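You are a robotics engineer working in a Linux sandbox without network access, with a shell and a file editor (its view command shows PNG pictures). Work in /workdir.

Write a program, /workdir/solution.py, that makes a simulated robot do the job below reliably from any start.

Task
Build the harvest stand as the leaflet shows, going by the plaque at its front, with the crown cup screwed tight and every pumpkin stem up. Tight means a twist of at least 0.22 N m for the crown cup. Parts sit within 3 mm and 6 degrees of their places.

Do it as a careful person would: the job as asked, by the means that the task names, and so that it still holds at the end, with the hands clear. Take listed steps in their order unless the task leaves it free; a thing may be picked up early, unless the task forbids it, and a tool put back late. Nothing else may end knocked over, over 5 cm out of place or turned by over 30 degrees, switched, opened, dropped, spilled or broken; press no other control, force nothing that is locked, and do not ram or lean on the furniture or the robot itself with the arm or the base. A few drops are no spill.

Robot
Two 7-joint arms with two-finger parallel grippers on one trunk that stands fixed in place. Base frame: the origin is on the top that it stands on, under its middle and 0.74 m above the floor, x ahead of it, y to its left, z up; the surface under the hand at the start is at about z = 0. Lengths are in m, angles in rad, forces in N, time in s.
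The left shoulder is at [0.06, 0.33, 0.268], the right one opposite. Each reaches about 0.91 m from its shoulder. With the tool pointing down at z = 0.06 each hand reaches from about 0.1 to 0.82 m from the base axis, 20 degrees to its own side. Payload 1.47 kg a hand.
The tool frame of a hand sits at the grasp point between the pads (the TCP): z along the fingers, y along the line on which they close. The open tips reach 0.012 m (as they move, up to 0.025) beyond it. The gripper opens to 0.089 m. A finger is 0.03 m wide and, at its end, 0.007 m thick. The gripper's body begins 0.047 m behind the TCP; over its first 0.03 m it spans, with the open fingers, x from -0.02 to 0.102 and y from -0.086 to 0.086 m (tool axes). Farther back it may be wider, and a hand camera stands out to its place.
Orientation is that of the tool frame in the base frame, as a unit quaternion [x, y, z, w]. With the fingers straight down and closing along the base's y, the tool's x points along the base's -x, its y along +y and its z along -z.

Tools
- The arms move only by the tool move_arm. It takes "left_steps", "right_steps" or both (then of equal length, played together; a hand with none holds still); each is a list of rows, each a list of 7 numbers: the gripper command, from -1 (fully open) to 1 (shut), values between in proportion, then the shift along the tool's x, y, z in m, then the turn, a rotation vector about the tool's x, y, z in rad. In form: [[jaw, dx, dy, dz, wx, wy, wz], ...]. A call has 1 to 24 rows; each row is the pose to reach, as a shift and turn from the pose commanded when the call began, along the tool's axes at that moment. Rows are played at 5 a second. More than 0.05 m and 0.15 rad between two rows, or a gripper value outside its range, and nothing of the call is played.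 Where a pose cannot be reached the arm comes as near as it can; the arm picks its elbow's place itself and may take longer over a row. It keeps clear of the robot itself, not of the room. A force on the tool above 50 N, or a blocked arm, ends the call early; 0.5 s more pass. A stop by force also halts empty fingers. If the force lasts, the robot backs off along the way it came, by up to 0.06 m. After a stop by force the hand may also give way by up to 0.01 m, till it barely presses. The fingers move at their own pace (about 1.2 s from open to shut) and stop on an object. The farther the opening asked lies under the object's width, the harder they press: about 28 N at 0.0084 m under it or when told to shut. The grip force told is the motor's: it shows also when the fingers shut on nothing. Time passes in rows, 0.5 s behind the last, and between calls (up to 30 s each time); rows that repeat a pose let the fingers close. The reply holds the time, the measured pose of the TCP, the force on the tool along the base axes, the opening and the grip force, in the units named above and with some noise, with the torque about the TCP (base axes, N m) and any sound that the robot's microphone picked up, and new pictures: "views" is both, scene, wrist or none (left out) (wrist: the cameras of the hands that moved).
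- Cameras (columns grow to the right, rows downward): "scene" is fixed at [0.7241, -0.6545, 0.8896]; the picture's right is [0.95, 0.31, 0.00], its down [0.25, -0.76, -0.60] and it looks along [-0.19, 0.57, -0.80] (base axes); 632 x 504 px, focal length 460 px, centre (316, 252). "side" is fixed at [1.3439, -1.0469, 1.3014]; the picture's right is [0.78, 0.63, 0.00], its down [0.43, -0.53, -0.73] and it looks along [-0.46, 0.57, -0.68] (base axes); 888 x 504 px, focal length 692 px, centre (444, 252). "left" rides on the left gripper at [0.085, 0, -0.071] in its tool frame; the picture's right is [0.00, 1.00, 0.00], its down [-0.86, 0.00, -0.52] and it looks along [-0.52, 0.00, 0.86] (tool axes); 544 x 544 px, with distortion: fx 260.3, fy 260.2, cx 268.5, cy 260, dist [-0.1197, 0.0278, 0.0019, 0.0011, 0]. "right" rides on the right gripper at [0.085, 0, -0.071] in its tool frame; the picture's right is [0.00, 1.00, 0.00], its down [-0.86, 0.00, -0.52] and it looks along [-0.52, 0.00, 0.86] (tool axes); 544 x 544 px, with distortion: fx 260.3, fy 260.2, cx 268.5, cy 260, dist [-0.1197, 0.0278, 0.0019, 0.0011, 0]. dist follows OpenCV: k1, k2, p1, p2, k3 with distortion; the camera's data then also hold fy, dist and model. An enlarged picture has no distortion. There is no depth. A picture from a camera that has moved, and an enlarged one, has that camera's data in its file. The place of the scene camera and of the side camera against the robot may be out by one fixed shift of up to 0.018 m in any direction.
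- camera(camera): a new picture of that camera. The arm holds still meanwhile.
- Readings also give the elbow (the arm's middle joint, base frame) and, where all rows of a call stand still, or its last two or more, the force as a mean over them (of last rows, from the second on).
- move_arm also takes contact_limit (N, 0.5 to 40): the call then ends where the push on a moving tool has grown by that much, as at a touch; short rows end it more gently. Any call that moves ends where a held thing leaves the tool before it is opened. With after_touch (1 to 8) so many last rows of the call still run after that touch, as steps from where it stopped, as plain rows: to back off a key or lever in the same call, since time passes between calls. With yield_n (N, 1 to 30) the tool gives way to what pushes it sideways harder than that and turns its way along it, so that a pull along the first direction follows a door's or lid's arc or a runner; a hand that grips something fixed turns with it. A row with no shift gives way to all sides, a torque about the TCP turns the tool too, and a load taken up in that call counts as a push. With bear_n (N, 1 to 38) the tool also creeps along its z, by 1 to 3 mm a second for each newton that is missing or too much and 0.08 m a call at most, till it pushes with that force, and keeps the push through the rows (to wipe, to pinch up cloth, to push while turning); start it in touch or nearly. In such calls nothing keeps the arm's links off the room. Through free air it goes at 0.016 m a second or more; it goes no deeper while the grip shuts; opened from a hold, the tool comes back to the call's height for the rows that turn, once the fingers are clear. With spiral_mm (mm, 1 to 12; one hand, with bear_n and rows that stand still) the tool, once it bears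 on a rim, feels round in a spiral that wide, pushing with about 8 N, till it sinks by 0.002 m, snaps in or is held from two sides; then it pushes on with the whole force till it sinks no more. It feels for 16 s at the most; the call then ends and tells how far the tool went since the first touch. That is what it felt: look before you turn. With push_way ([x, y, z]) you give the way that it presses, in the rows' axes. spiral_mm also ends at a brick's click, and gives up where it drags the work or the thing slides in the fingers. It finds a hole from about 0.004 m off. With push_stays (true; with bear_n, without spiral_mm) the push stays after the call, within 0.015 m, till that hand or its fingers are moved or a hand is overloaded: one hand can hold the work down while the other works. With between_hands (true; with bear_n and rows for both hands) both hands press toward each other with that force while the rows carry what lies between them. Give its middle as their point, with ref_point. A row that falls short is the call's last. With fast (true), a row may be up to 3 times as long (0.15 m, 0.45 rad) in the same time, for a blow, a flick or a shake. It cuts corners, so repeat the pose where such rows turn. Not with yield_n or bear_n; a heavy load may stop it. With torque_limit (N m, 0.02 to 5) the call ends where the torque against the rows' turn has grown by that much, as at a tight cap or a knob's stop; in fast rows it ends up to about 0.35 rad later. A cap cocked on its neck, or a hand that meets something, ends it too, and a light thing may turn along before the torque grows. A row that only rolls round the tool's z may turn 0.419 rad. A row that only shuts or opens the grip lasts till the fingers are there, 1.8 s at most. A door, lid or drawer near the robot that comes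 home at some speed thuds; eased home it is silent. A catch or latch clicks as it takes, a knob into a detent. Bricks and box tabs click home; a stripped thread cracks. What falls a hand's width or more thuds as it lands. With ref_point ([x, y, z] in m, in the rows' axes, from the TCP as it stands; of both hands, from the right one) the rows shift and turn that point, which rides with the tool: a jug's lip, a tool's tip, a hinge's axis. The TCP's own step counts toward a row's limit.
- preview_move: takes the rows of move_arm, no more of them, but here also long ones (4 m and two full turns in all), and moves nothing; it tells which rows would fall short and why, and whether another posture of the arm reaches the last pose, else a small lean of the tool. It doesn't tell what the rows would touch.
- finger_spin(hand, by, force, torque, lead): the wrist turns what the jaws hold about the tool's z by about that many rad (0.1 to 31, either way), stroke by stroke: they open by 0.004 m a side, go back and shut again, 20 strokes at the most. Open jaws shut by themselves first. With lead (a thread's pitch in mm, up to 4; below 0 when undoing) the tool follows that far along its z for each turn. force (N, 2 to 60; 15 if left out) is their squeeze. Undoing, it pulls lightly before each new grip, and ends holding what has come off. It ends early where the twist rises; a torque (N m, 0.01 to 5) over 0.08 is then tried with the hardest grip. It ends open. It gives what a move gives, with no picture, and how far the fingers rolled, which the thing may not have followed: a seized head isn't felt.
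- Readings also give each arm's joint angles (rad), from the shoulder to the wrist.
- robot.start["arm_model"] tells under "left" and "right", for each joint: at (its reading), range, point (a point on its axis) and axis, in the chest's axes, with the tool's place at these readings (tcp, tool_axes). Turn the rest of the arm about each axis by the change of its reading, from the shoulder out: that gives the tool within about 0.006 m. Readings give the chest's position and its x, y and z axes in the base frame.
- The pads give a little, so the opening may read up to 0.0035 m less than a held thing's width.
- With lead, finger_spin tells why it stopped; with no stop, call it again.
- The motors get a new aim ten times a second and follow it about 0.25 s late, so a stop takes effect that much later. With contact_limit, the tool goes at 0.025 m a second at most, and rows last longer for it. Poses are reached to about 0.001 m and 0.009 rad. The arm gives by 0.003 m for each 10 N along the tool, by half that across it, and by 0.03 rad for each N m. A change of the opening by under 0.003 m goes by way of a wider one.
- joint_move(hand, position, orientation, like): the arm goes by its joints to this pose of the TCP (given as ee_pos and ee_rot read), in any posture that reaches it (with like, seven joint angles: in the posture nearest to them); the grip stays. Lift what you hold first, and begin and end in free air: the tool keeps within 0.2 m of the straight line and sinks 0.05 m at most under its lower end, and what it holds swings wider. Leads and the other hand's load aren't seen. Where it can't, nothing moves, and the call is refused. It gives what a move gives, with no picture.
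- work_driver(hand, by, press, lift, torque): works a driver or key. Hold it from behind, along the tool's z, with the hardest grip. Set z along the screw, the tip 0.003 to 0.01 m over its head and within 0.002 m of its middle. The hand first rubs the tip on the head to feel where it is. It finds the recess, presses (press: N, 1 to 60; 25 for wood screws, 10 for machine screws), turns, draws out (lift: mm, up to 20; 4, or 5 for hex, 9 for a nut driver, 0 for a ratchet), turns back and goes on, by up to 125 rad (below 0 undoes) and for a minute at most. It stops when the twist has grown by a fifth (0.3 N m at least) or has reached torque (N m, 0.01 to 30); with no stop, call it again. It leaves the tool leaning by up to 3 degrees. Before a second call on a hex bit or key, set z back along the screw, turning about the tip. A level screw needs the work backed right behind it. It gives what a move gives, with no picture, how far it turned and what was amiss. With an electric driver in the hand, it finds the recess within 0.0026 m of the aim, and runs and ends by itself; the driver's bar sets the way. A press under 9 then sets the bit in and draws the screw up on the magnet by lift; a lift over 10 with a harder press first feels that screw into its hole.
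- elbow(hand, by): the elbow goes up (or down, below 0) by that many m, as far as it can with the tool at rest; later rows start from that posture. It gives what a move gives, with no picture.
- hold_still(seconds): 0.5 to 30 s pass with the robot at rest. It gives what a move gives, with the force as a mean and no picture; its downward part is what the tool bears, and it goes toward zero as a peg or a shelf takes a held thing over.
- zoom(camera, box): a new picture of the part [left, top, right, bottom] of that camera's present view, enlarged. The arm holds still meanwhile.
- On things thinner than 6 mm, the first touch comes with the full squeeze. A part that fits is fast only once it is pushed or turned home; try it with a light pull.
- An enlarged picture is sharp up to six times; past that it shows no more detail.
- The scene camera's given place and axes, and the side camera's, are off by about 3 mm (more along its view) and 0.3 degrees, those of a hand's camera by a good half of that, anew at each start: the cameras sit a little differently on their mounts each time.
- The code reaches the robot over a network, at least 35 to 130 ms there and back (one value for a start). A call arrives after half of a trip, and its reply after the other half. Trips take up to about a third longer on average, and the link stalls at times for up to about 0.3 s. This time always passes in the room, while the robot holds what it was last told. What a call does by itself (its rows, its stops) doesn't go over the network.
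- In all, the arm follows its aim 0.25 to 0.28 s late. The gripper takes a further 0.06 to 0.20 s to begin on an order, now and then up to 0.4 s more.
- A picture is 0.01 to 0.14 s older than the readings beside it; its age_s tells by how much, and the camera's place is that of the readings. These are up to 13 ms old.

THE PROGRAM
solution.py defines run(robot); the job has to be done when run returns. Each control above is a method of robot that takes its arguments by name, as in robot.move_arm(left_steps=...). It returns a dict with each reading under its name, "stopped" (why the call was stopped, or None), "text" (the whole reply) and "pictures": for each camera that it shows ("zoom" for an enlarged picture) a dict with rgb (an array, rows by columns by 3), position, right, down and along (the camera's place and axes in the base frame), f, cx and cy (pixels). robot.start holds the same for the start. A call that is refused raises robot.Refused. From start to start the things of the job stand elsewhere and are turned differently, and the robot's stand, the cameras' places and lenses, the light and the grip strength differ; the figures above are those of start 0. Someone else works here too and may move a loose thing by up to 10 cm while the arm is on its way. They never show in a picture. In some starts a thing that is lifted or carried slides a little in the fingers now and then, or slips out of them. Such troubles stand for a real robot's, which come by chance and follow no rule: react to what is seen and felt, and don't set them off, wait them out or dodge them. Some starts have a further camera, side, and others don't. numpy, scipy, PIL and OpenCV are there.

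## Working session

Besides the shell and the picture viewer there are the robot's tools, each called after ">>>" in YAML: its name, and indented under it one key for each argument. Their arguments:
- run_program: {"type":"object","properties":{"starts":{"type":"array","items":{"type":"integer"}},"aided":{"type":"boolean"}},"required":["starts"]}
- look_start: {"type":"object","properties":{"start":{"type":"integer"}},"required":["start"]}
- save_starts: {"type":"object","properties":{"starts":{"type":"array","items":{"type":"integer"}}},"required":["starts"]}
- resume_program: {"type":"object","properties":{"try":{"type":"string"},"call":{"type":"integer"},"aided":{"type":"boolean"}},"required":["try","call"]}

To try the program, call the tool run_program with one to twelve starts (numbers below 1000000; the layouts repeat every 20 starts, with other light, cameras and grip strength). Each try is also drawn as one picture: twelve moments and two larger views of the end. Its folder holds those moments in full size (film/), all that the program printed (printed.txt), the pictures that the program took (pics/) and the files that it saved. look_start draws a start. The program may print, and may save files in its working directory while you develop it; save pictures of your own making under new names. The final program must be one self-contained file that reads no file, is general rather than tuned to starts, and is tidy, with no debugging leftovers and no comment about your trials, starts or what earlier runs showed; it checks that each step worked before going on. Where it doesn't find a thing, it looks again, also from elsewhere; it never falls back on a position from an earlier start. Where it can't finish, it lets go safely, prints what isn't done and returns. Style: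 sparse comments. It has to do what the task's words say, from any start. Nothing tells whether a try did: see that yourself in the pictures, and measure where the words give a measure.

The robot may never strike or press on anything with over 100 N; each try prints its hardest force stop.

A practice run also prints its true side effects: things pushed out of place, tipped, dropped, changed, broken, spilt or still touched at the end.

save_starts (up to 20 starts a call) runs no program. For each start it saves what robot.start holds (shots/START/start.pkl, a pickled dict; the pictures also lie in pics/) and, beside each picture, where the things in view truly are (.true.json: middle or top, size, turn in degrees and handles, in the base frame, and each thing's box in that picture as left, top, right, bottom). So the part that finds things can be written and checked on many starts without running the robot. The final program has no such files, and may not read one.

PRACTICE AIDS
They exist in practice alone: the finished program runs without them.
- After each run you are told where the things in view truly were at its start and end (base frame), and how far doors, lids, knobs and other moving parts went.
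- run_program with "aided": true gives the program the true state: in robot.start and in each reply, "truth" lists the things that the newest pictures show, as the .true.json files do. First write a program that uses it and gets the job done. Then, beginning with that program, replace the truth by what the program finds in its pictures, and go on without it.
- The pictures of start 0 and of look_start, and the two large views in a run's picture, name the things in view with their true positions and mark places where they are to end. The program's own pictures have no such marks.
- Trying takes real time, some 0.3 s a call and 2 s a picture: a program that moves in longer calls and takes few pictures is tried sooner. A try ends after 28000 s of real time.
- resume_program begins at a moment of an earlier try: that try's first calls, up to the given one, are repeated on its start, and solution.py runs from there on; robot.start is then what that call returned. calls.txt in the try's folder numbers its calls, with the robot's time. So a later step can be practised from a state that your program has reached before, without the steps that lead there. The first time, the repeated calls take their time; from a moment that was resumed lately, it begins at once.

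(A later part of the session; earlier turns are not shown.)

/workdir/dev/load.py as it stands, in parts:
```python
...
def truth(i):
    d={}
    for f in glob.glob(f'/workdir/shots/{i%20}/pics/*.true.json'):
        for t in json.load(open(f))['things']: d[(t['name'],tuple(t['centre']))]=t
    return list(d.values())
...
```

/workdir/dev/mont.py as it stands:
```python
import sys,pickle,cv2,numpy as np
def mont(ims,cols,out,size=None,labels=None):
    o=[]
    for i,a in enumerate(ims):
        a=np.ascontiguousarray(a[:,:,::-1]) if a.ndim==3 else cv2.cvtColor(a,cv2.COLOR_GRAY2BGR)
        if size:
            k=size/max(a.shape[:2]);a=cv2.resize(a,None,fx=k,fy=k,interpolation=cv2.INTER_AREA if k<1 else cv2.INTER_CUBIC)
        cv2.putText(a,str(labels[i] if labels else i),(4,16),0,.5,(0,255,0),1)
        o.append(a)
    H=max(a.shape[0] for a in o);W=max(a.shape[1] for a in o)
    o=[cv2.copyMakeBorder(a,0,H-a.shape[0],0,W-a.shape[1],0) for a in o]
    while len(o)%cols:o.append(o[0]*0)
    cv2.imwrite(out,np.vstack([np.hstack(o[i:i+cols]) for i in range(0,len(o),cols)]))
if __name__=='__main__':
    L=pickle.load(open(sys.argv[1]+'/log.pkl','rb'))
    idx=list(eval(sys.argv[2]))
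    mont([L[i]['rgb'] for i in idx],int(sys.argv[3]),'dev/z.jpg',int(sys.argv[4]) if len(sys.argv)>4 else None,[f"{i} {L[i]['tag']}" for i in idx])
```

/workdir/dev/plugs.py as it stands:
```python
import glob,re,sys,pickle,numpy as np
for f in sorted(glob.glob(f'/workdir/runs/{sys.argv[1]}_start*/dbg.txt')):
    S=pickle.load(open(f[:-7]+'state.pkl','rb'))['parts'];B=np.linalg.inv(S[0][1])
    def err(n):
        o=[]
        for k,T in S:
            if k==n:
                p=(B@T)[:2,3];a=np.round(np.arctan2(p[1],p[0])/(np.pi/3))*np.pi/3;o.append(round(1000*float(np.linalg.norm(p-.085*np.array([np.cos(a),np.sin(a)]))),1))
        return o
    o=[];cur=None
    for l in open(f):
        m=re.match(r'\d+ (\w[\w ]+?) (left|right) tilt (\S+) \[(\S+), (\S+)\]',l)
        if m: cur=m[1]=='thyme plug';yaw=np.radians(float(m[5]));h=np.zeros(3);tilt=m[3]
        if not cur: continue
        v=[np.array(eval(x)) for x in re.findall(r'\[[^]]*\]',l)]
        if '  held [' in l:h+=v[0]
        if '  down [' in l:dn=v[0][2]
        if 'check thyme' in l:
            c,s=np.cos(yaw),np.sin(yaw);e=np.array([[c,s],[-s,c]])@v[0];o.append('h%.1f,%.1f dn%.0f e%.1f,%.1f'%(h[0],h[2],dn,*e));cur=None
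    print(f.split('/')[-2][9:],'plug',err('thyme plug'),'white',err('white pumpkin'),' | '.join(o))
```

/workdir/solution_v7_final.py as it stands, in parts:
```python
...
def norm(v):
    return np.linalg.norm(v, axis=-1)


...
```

View /workdir/dev/z.jpg

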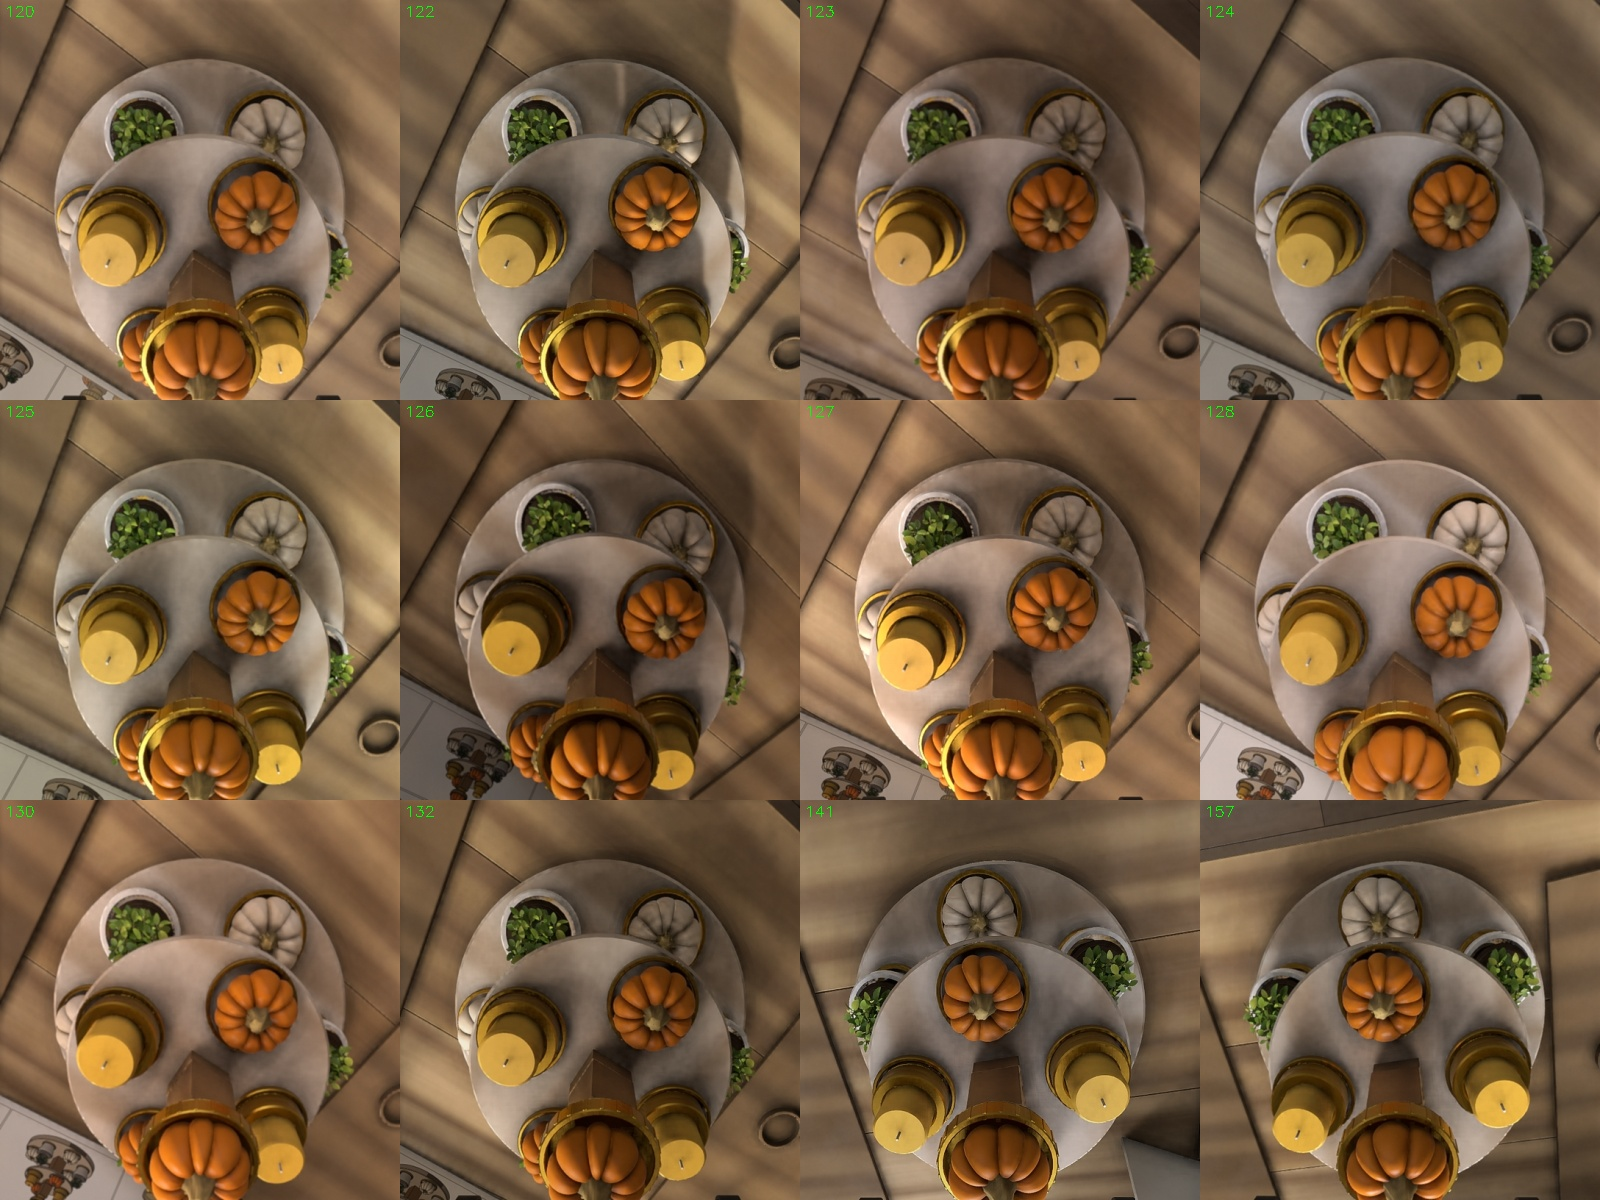

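View /workdir/runs/041_start126/film.png

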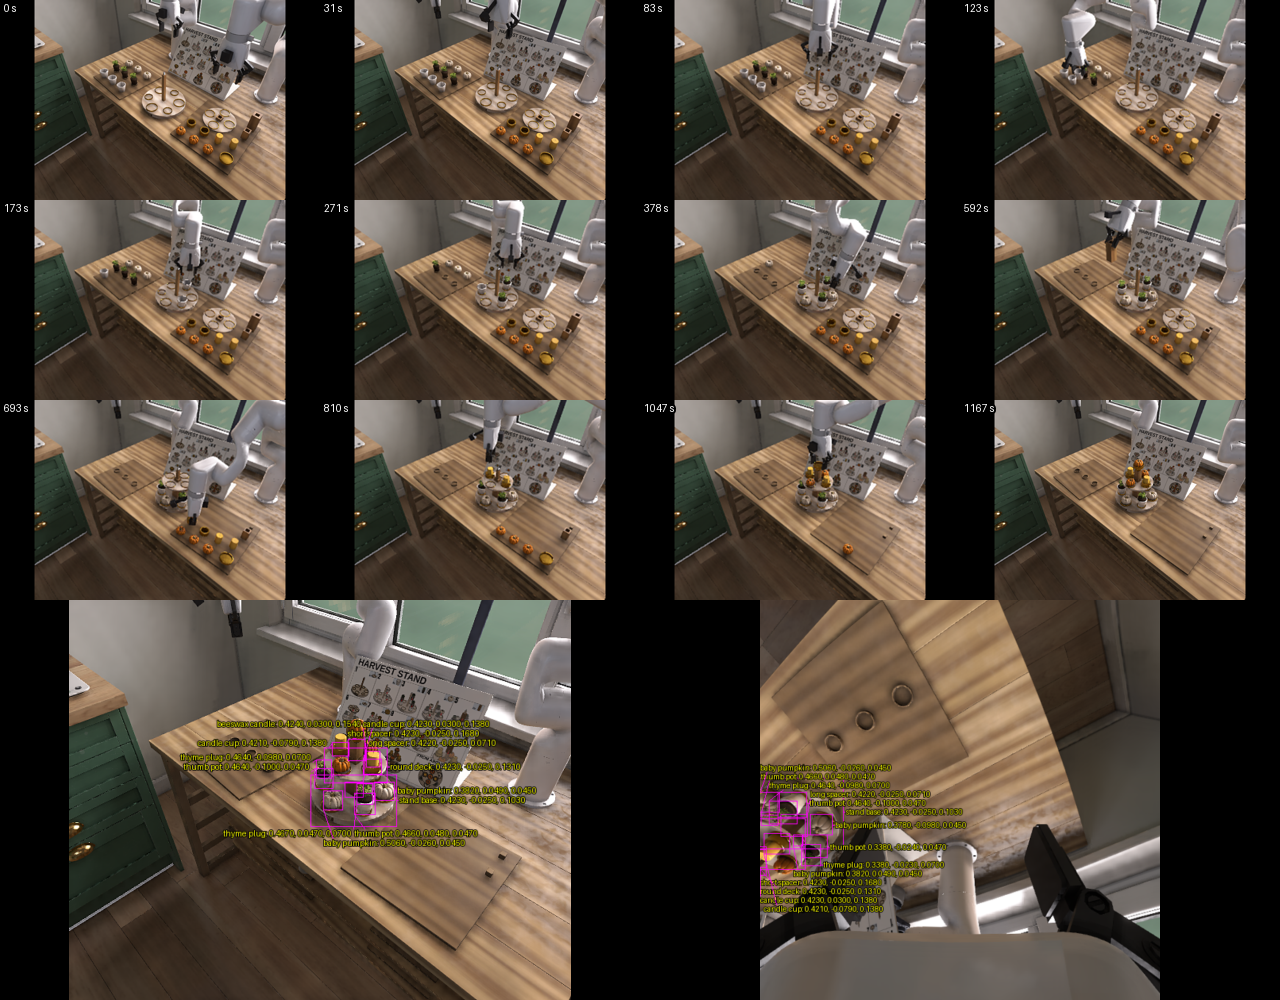

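```bash
cd /workdir/dev; python3 - <<'E'
from load import *
print([t for t in truth(0) if t['name']=='thyme plug'][0])
print([t for t in truth(0) if t['name']=='thumb pot'][0])
print([t for t in truth(0) if t['name']=='baby pumpkin'])
o=[];w=[]
for i in range(20):
    T=truth(i);g=lambda n:np.array([t['centre'][:2] for t in T if t['name']==n])
    P,Q,W=g('thumb pot'),g('thyme plug'),g('baby pumpkin')
    if len(P)<3 or len(Q)<3: continue
    u=np.linalg.svd(np.vstack([P-P.mean(0),Q-Q.mean(0)]))[2][0];u*=np.sign(u[1]);n=np.array([u[1],-u[0]])
    o.append([(Q.mean(0)-P.mean(0))@n,(Q.mean(0)-P.mean(0))@u])
    if len(W)==3:w.append([(W.mean(0)-P.mean(0))@n,(W.mean(0)-P.mean(0))@u])
print(np.mean(o,0)*1000,np.std(o,0)*1000,len(o),np.mean(w,0)*1000)
E
python3 plugs.py 040; python3 plugs.py 039
```

```text
{'name': 'thyme plug', 'centre': [0.497, -0.467, 0.049], 'size': [0.042, 0.043, 0.081], 'yaw': 94.0, 'tilt': 0, 'foot_top_z': [0.008, 0.089]}
{'name': 'thumb pot', 'centre': [0.586, -0.462, 0.031], 'size': [0.052, 0.052, 0.046], 'yaw': 94.0, 'tilt': 0, 'foot_top_z': [0.008, 0.054]}
[{'name': 'baby pumpkin', 'centre': [0.397, -0.474, 0.029], 'size': [0.05, 0.053, 0.043], 'yaw': 94.0, 'tilt': 0, 'foot_top_z': [0.008, 0.051]}, {'name': 'baby pumpkin', 'centre': [0.391, -0.379, 0.029], 'size': [0.05, 0.053, 0.043], 'yaw': 134.0, 'tilt': 0, 'foot_top_z': [0.008, 0.051]}, {'name': 'baby pumpkin', 'centre': [0.385, -0.284, 0.029], 'size': [0.05, 0.053, 0.043], 'yaw': 174.0, 'tilt': 0, 'foot_top_z': [0.008, 0.051]}]
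[-89.2    0.46] [0.15 0.35] 20 [-189.6     0.17]
109 plug [0.9, 1.0, 1.3] white [0.4, 0.3, 0.4] h0.1,0.0 dn13 e-1.1,0.4 | h0.7,0.0 dn12 e-0.8,1.2 | h0.2,0.0 dn12 e2.3,-1.2
110 plug [1.9, 0.2, 1.4] white [1.5, 0.4, 0.6] h-0.7,0.0 dn11 e-0.1,-1.6 | h0.0,0.0 dn13 e2.2,0.8 | h-0.1,0.0 dn10 e0.1,-0.3
111 plug [0.7, 2.1, 1.6] white [0.5, 1.3, 0.2] h-0.1,0.0 dn12 e-0.0,-0.6 | h0.7,0.0 dn14 e-1.3,-0.6 | h0.2,0.0 dn13 e-1.0,0.9
112 plug [1.0, 1.5, 1.4] white [1.8, 1.2, 1.7] h-0.0,0.0 dn14 e2.0,-1.3 | h-0.5,0.0 dn12 e3.4,1.7 | h-0.3,0.0 dn12 e0.5,1.7
113 plug [1.7, 0.9, 0.5] white [1.1, 1.5, 1.3] h-3.2,1.7 dn15 e-2.1,0.2 | h-0.3,0.0 dn12 e2.1,0.9 | h-1.0,0.0 dn13 e0.1,0.1
114 plug [0.9, 1.6, 2.2] white [1.0, 0.6, 1.9] h-0.5,0.0 dn13 e0.2,-0.8 | h-0.6,0.0 dn11 e-0.1,-1.9 | h-0.9,0.0 dn12 e1.8,-1.4
115 plug [1.8, 0.9, 1.0] white [1.2, 0.4, 1.3] h0.0,0.0 dn12 e0.4,1.8 | h0.3,0.0 dn11 e-0.5,-0.7 | h0.6,0.0 dn12 e2.1,-1.7
116 plug [1.0, 0.8, 1.2] white [1.0, 0.8, 1.4] h0.5,0.0 dn12 e-0.2,0.5 | h0.4,0.0 dn12 e0.6,-0.7 | h0.2,0.0 dn12 e-0.3,-0.8
118 plug [2.5, 0.8, 0.2] white [1.0, 0.9, 0.6] h-0.3,0.0 dn12 e-0.1,-0.4 | h-0.0,0.0 dn12 e0.4,0.6 | h0.5,0.0 dn12 e-1.1,1.4
119 plug [1.4, 0.3, 2.2] white [1.4, 0.9, 0.2] h0.2,0.0 dn12 e3.0,-2.2 | h1.0,0.0 dn12 e-0.3,-0.3 | h0.6,0.0 dn12 e-0.6,-1.7
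121 plug [1.6, 1.4, 2.9] white [1.2, 1.5, 0.1] h-1.1,0.0 dn12 e1.0,-2.5 | h-1.1,0.0 dn11 e2.7,0.9 | h-1.4,0.0 dn14 e1.5,0.9
137 plug [0.9, 1.5, 1.7] white [1.2, 0.4, 1.1] h-0.7,0.0 dn11 e0.0,1.7 | h-0.5,0.0 dn12 e0.9,-0.7 | h0.1,0.0 dn14 e3.2,1.5
100 plug [1.5, 1.2, 2.1] white [1.6, 0.9, 1.3] h-2.3,-1.4 dn11 e-0.5,0.9 | h-0.5,0.0 dn14 e3.2,1.0 | h-0.3,0.0 dn11 e1.4,1.4
101 plug [1.7, 0.3, 1.4] white [0.3, 2.1, 0.2] h-2.4,-1.9 dn10 e-0.3,-0.4 | h-0.4,0.0 dn11 e1.0,-0.9 | h-3.9,-1.6 dn13 e1.9,1.3
102 plug [0.5, 1.6, 2.2] white [0.4, 0.7, 1.8] h-1.9,-1.6 dn11 e0.7,0.7 | h-2.6,-3.1 dn8 e-0.6,0.8 | h0.3,0.0 dn13 e-0.3,-0.3
103 plug [2.5, 1.7, 1.6] white [1.6, 0.9, 1.8] h-0.4,0.0 dn10 e2.9,1.0 | h-2.2,-1.8 dn11 e1.1,-0.5 | h-3.6,-2.4 dn11 e-1.0,-1.1
104 plug [0.6, 0.6, 1.5] white [1.5, 2.0, 1.0] h-0.4,0.0 dn11 e0.4,-0.3 | h-0.5,0.0 dn13 e0.4,-0.4 | h-2.1,-1.3 dn11 e1.1,1.0
105 plug [0.3, 0.9, 2.9] white [1.0, 1.7, 0.4] h-1.3,-0.0 dn12 e2.7,1.5 | h-0.6,0.0 dn14 e-0.7,0.1 | h0.1,0.0 dn12 e-0.1,1.4
106 plug [0.7, 0.4, 2.7] white [0.8, 1.2, 1.5] h-1.7,-1.9 dn11 e2.2,-1.9 | h0.9,0.0 dn11 e-0.4,0.1 | h-1.6,-1.9 dn10 e2.7,-1.7
107 plug [1.1, 0.8, 1.6] white [0.3, 0.7, 1.2] h0.8,0.0 dn12 e2.4,1.4 | h-1.8,-1.3 dn12 e-0.1,0.5 | h-1.2,-0.9 dn13 e1.1,0.7
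108 plug [1.0, 1.4, 0.5] white [0.5, 1.1, 0.8] h-0.0,0.0 dn13 e6.8,0.4 | h-1.7,-1.8 dn9 e0.4,1.2 | h-0.4,0.0 dn12 e2.8,1.4
117 plug [1.3, 1.0, 1.9] white [1.2, 0.5, 1.2] h-1.9,-1.7 dn11 e0.8,-1.1 | h-0.5,0.0 dn12 e-0.1,-1.3 | h-0.7,0.0 dn15 e-0.7,0.8
```

```bash
cd /workdir/dev; python3 - <<'E'
import numpy as np
D='''478 -46 89 519 -120 520 -120 86 393 -45 393 -44 90 522 26 522 26 69
450 -46 92 494 -119 495 -118 85 365 -49 365 -49 163 490 28 492 27 70
506 -48 89 546 -122 547 -121 83 420 -46 420 -46 171 549 25 551 24 65
492 -45 91 536 -118 537 -116 87 407 -46 408 -45 158 534 29 536 28 70
521 -38 90 563 -111 565 -110 83 436 -39 437 -38 94 563 36 562 35 24
514 -54 91 557 -127 557 -126 85 429 -56 430 -56 174 555 20 557 19 68
475 -45 90 517 -119 517 -117 114 389 -45 391 -45 89 517 29 518 30 75
482 -39 92 527 -111 527 -111 92 396 -43 398 -42 165 521 35 522 36 73
486 -42 91 529 -114 530 -112 88 400 -43 400 -42 160 526 33 527 33 69
477 -50 92 521 -122 521 -123 85 392 -51 392 -51 176 517 24 519 24 68
458 -35 136 541 -54 539 -54 -141 400 -95 399 -96 -159 435 47 436 48 -168
437 -45 136 519 -64 519 -63 -109 379 -105 379 -105 149 413 38 412 39 -163
475 -45 90 516 -119 518 -119 93 390 -46 390 -46 165 517 27 519 27 73
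487 -40 90 530 -113 530 -111 163 402 -41 400 -40 166 529 34 529 34 74
507 -46 89 547 -120 549 -121 83 421 -44 421 -43 156 549 26 550 27 71
482 -47 91 525 -120 527 -119 86 398 -49 397 -50 163 523 26 525 25 73
490 -45 88 531 -120 532 -121 80 405 -43 405 -41 161 534 26 535 27 57
423 -25 89 464 -100 464 -98 -176 338 -24 338 -23 171 466 48 467 47 65
453 -45 94 501 -114 501 -112 92 368 -51 369 -51 165 490 32 491 31 26
457 -42 91 500 -115 500 -115 92 372 -43 372 -43 166 499 31 501 31 66
450 -46 92 494 -118 497 -117 90 365 -49 365 -50 163 489 29 490 28 72
492 -45 90 535 -118 535 -119 86 407 -46 408 -45 163 535 29 535 29 71
458 -35 136 541 -54 540 -55 -134 399 -97 398 -96 -160 434 46 434 46 -168
496 -8 136 578 -29 578 -30 -139 437 -68 437 -67 148 473 74 473 74 -162'''
R=lambda a:np.array([[np.cos(a),-np.sin(a)],[np.sin(a),np.cos(a)]])
A=[];Q=[];P=[]
for l in D.split('\n'):
    v=np.array(l.split(),float);b=v[:2];y=np.radians(v[2]-90)
    for r,a in zip(v[3:].reshape(3,5),(-60,180,60)):
        I=b+R(y+np.radians(a))@[85,0];ax=r[2:4]-R(np.radians(r[4]-90))@[.8,.45]
        A.append(ax-I);Q.append(ax-r[:2]);P.append(r[:2]-I)
A,Q,P=map(np.array,(A,Q,P));n=lambda x:np.linalg.norm(x,axis=1)
np.set_printoptions(precision=1,suppress=True,linewidth=200)
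for nm,X in(('abs',A),('in pot',Q),('pot',P)):
    print(nm,'rms %.2f'%np.sqrt((n(X)**2).mean()),'top',np.sort(n(X))[-10:],'by seat mean',[X[k::3].mean(0) for k in range(3)],'sd',X.std(0))
print(n(A)[36:].reshape(-1,3).max(1))
E
python3 - <<'E'
import glob,pickle
import collections
C=collections.Counter()
for f in sorted(glob.glob('/workdir/runs/*/log.pkl')):
    try:L=pickle.load(open(f,'rb'))
    except Exception: continue
    seen={}
    for n,a,r in L:
        if isinstance(r,dict):
            for t in r.get('truth') or []:
                if t['name']=='thyme plug' and .027<t['foot_top_z'][0]<.031: seen[(round(t['centre'][0]*20),round(t['centre'][1]*20))]=t['tilt']
    C.update(seen.values())
print(C)
E
```

```text
abs rms 1.52 top [2.2 2.3 2.4 2.4 2.4 2.5 2.5 2.7 2.8 3. ] by seat mean [array([-0.2,  0.4]), array([ 0.2, -0.4]), array([-0. , -0.6])] sd [1.  1.2]
in pot rms 1.25 top [1.6 1.6 1.7 1.8 1.8 1.8 1.9 2.1 2.2 2.3] by seat mean [array([0.2, 0.1]), array([ 0.3, -0.4]), array([ 0.3, -0.3])] sd [0.8 0.9]
pot rms 1.06 top [1.5 1.6 1.6 1.6 1.6 1.6 1.6 1.7 2.  2. ] by seat mean [array([-0.4,  0.3]), array([-0.1, -0. ]), array([-0.3, -0.3])] sd [0.6 0.8]
[1.9 2.  1.7 2.7 1.8 1.2 3.  2.4 1.9 1.5 1.4 1.8]Traceback (most recent call last):
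  File "<stdin>", line 8, in <module>
ValueError: too many values to unpack (expected 3)
```

```bash
cd /workdir/runs; head -5 041_start123/calls.txt | cut -c1-200; for s in 120 122 123 124 125 126 127 128 130 132 141 157; do echo "== $s"; grep -i -E 'thud|crack|left the|leaves|slip|sound' 041_start$s/calls.txt | cut -c1-220 | head -4; done; cat ../dev/ends.py; ls 041_start123/pics | tail -8
```

```text
1 3.2 s move_arm
2 4.4 s joint_move
3 5.8 s move_arm
4 7.2 s joint_move
5 9.4 s joint_move
== 120
== 122
== 123
== 124
== 125
== 126
== 127
== 128
== 130
== 132
== 141
== 157
import glob,json,sys,cv2,numpy as np
from mont import mont
ims=[];lab=[]
for d in sorted(glob.glob('/workdir/runs/'+sys.argv[1]+'_*')):
    f=sorted(glob.glob(d+'/pics/*.png'),key=lambda f:int(f.split('/')[-1].split('_')[0]))[-2]
    ims.append(cv2.imread(f)[:,:,::-1]);lab.append(d.split('start')[-1])
mont(ims,4,'z.jpg',400,lab)
756_zoom.json
756_zoom.png
758_zoom.json
758_zoom.png
760_zoom.json
760_zoom.png
762_zoom.json
762_zoom.png
```

```bash
cd /workdir/dev; python3 - <<'E'
import glob,cv2
from mont import mont
ims=[];lab=[]
for d in sorted(glob.glob('/workdir/runs/041_*')):
    F=sorted(glob.glob(d+'/pics/*.png'),key=lambda f:int(f.split('/')[-1].split('_')[0]))
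    for k in(-3,-1):
        ims.append(cv2.imread(F[k])[:,:,::-1]);lab.append(d.split('start')[-1])
mont(ims,6,'z.jpg',320,lab)
E
```

```text
(no output)
```

View /workdir/dev/z.jpg

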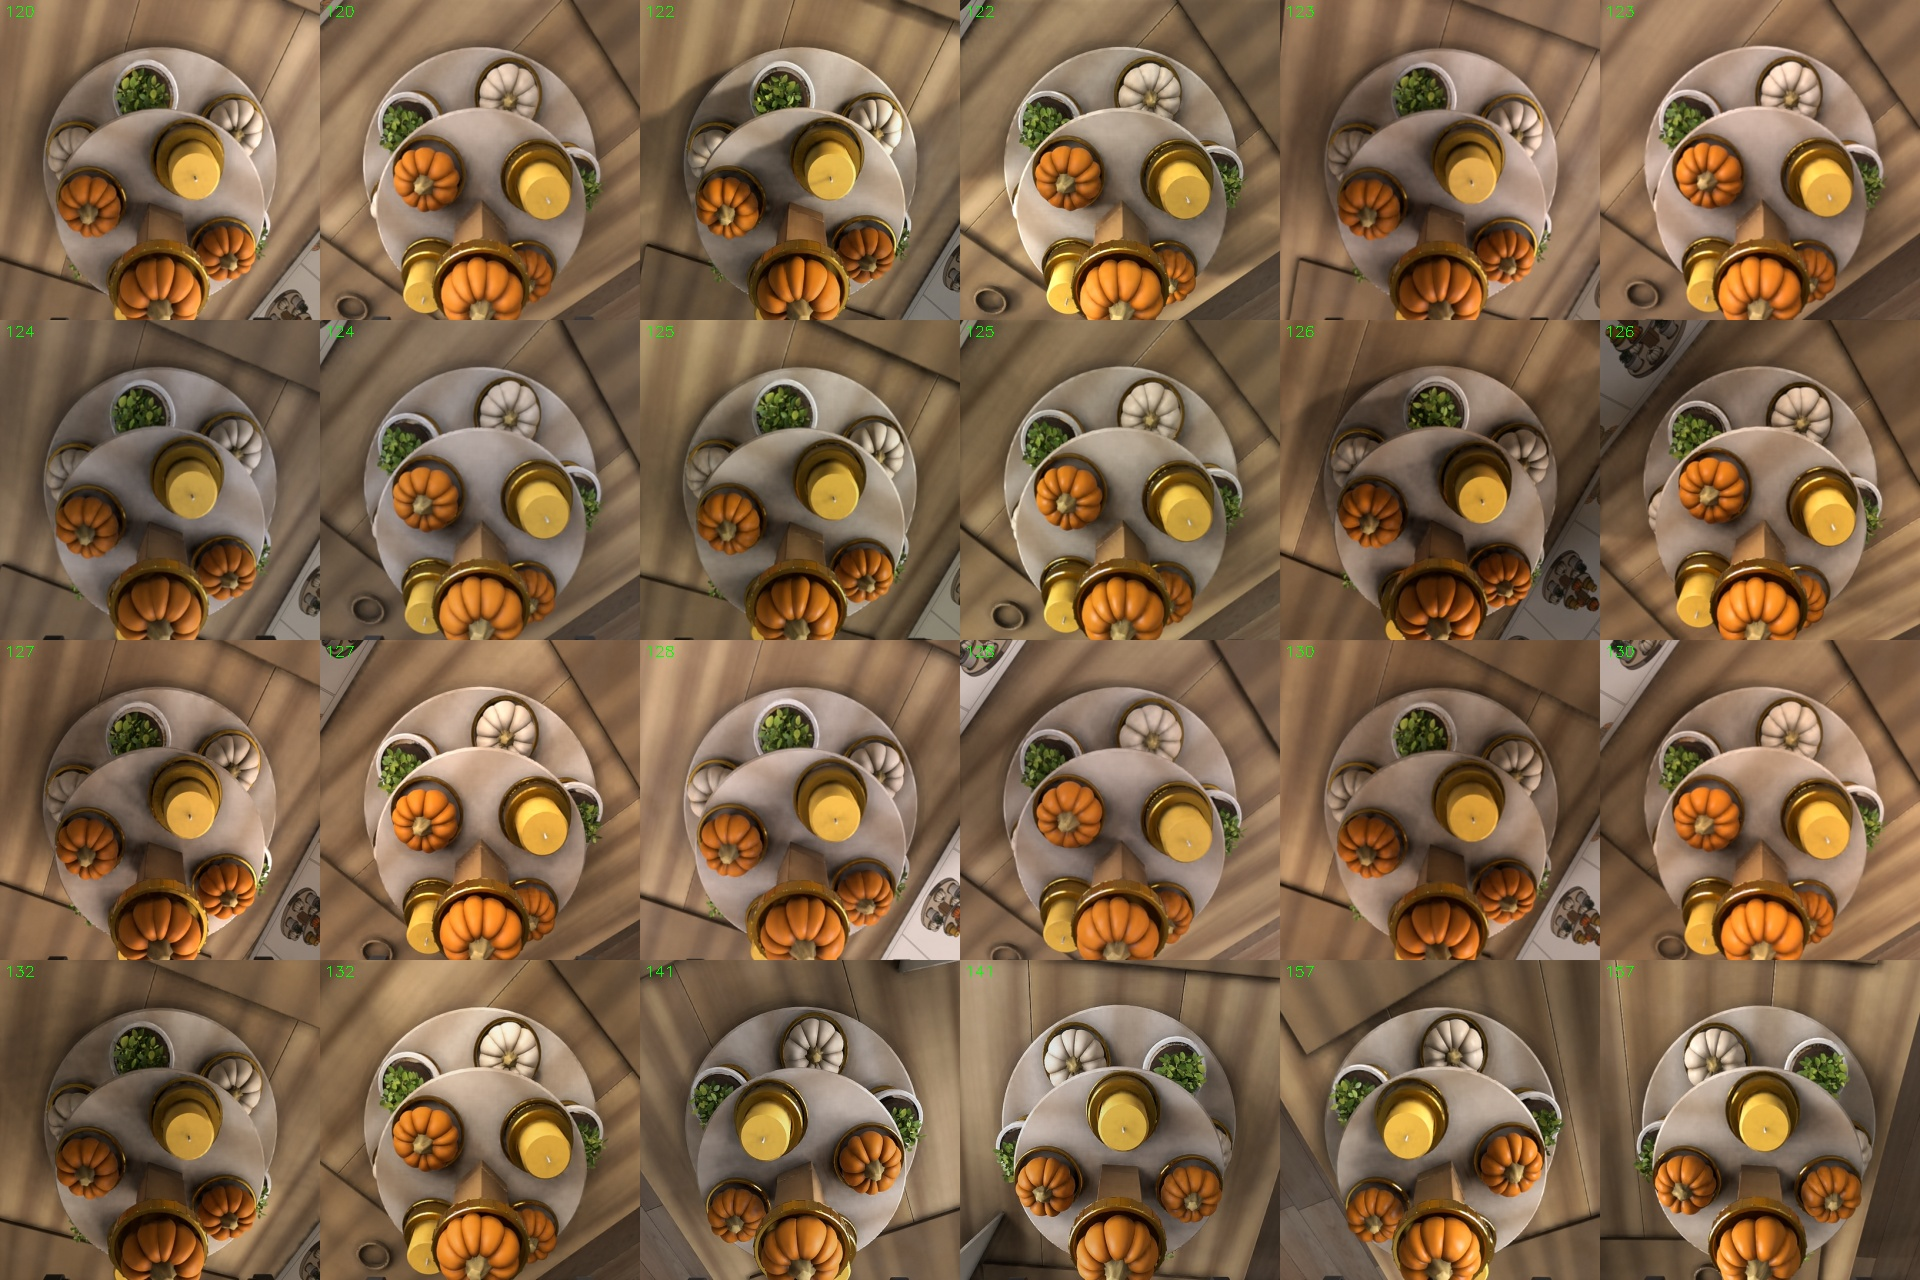

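View /workdir/runs/041_start157/film.png

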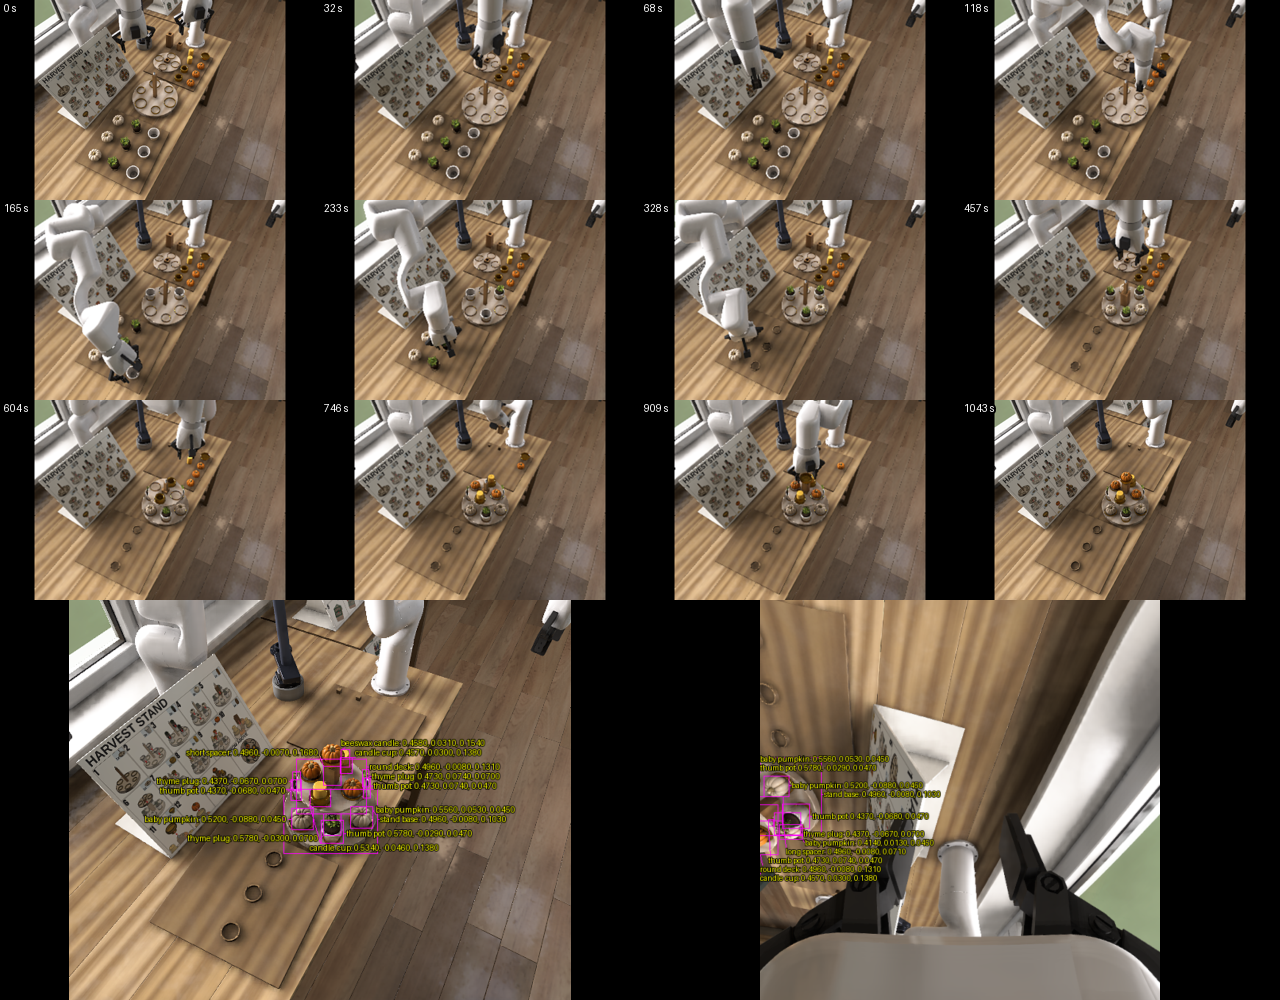

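```bash
cd /workdir; cmp solution.py runs/041_start157/solution.py && echo identical; grep -n '#' solution.py | grep -v -- '-----' | cut -c1-150; grep -n -E '^(import|from) ' solution.py
```

```text
identical
118:    solids: tuple          # convex pieces, as vertices
119:    skin: str = "grey"     # the colour that it has from all sides
120:    rims: tuple = ()       # closed edges that show from above
121:    soles: tuple = ()      # and from below
122:    rings: tuple = ()      # brass rings: bearing, distance, mean radius
125:    marks: tuple = ()      # colours and points that have them when it stands, the main colour first
126:    crest: tuple = ()      # such marks that tell its top from its bottom
127:    crest_from: float = 0.2  # least cosine between its axis and a view that shows the crest
128:    ribs: tuple = ()       # meridians along which creases may run
129:    floor: float = 0.0     # height at which other parts stand on or in it
130:    width: float = 0.0     # between the pads
131:    pinch: float = 0.0     # height at which the pads hold it
132:    deeper: float = 0.0    # how much lower they hold it where nothing is in their way
133:    tilts: tuple = LEANS   # leans of the hand that suit it
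134:    grain: float = 0.001   # how far its true outline may stray from this shape
135:    doubt: float = 0.38    # the rating that other things may get when they are taken for it
613:    if kind is POT:  # its narrow rim may also cock between the pads
618:    if kind.ribs:  # a pumpkin is too uneven to show more than how far it has sunk
1111:    # ---- moving
1164:    # ---- looking
1275:    # ---- looking again
1390:                self.leads.append(self.leads.pop(0))  # a search that is cut short comes round again
1405:TIGHTENING, PROOF = 0.45, 0.27      # N m: asked of the wrist, and then to be measured on the cup
1467:    # ---- choosing a grip
1476:        if kind is DECK and self.carries(part):  # the fingers do not fit between the hub and the candles
1567:    # ---- handling
1624:        if not on_post:  # corrections are made just off the seat, or they would drag the deck round
1731:    # ---- steps
2:from contextlib import suppress
3:from copy import copy
4:from dataclasses import dataclass, replace
5:from functools import cache, cached_property
6:from itertools import product
8:import cv2
9:import numpy as np
10:from scipy.ndimage import gaussian_filter1d, grey_dilation, maximum_filter1d
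11:from scipy.optimize import least_squares
12:from scipy.spatial.transform import Rotation
```

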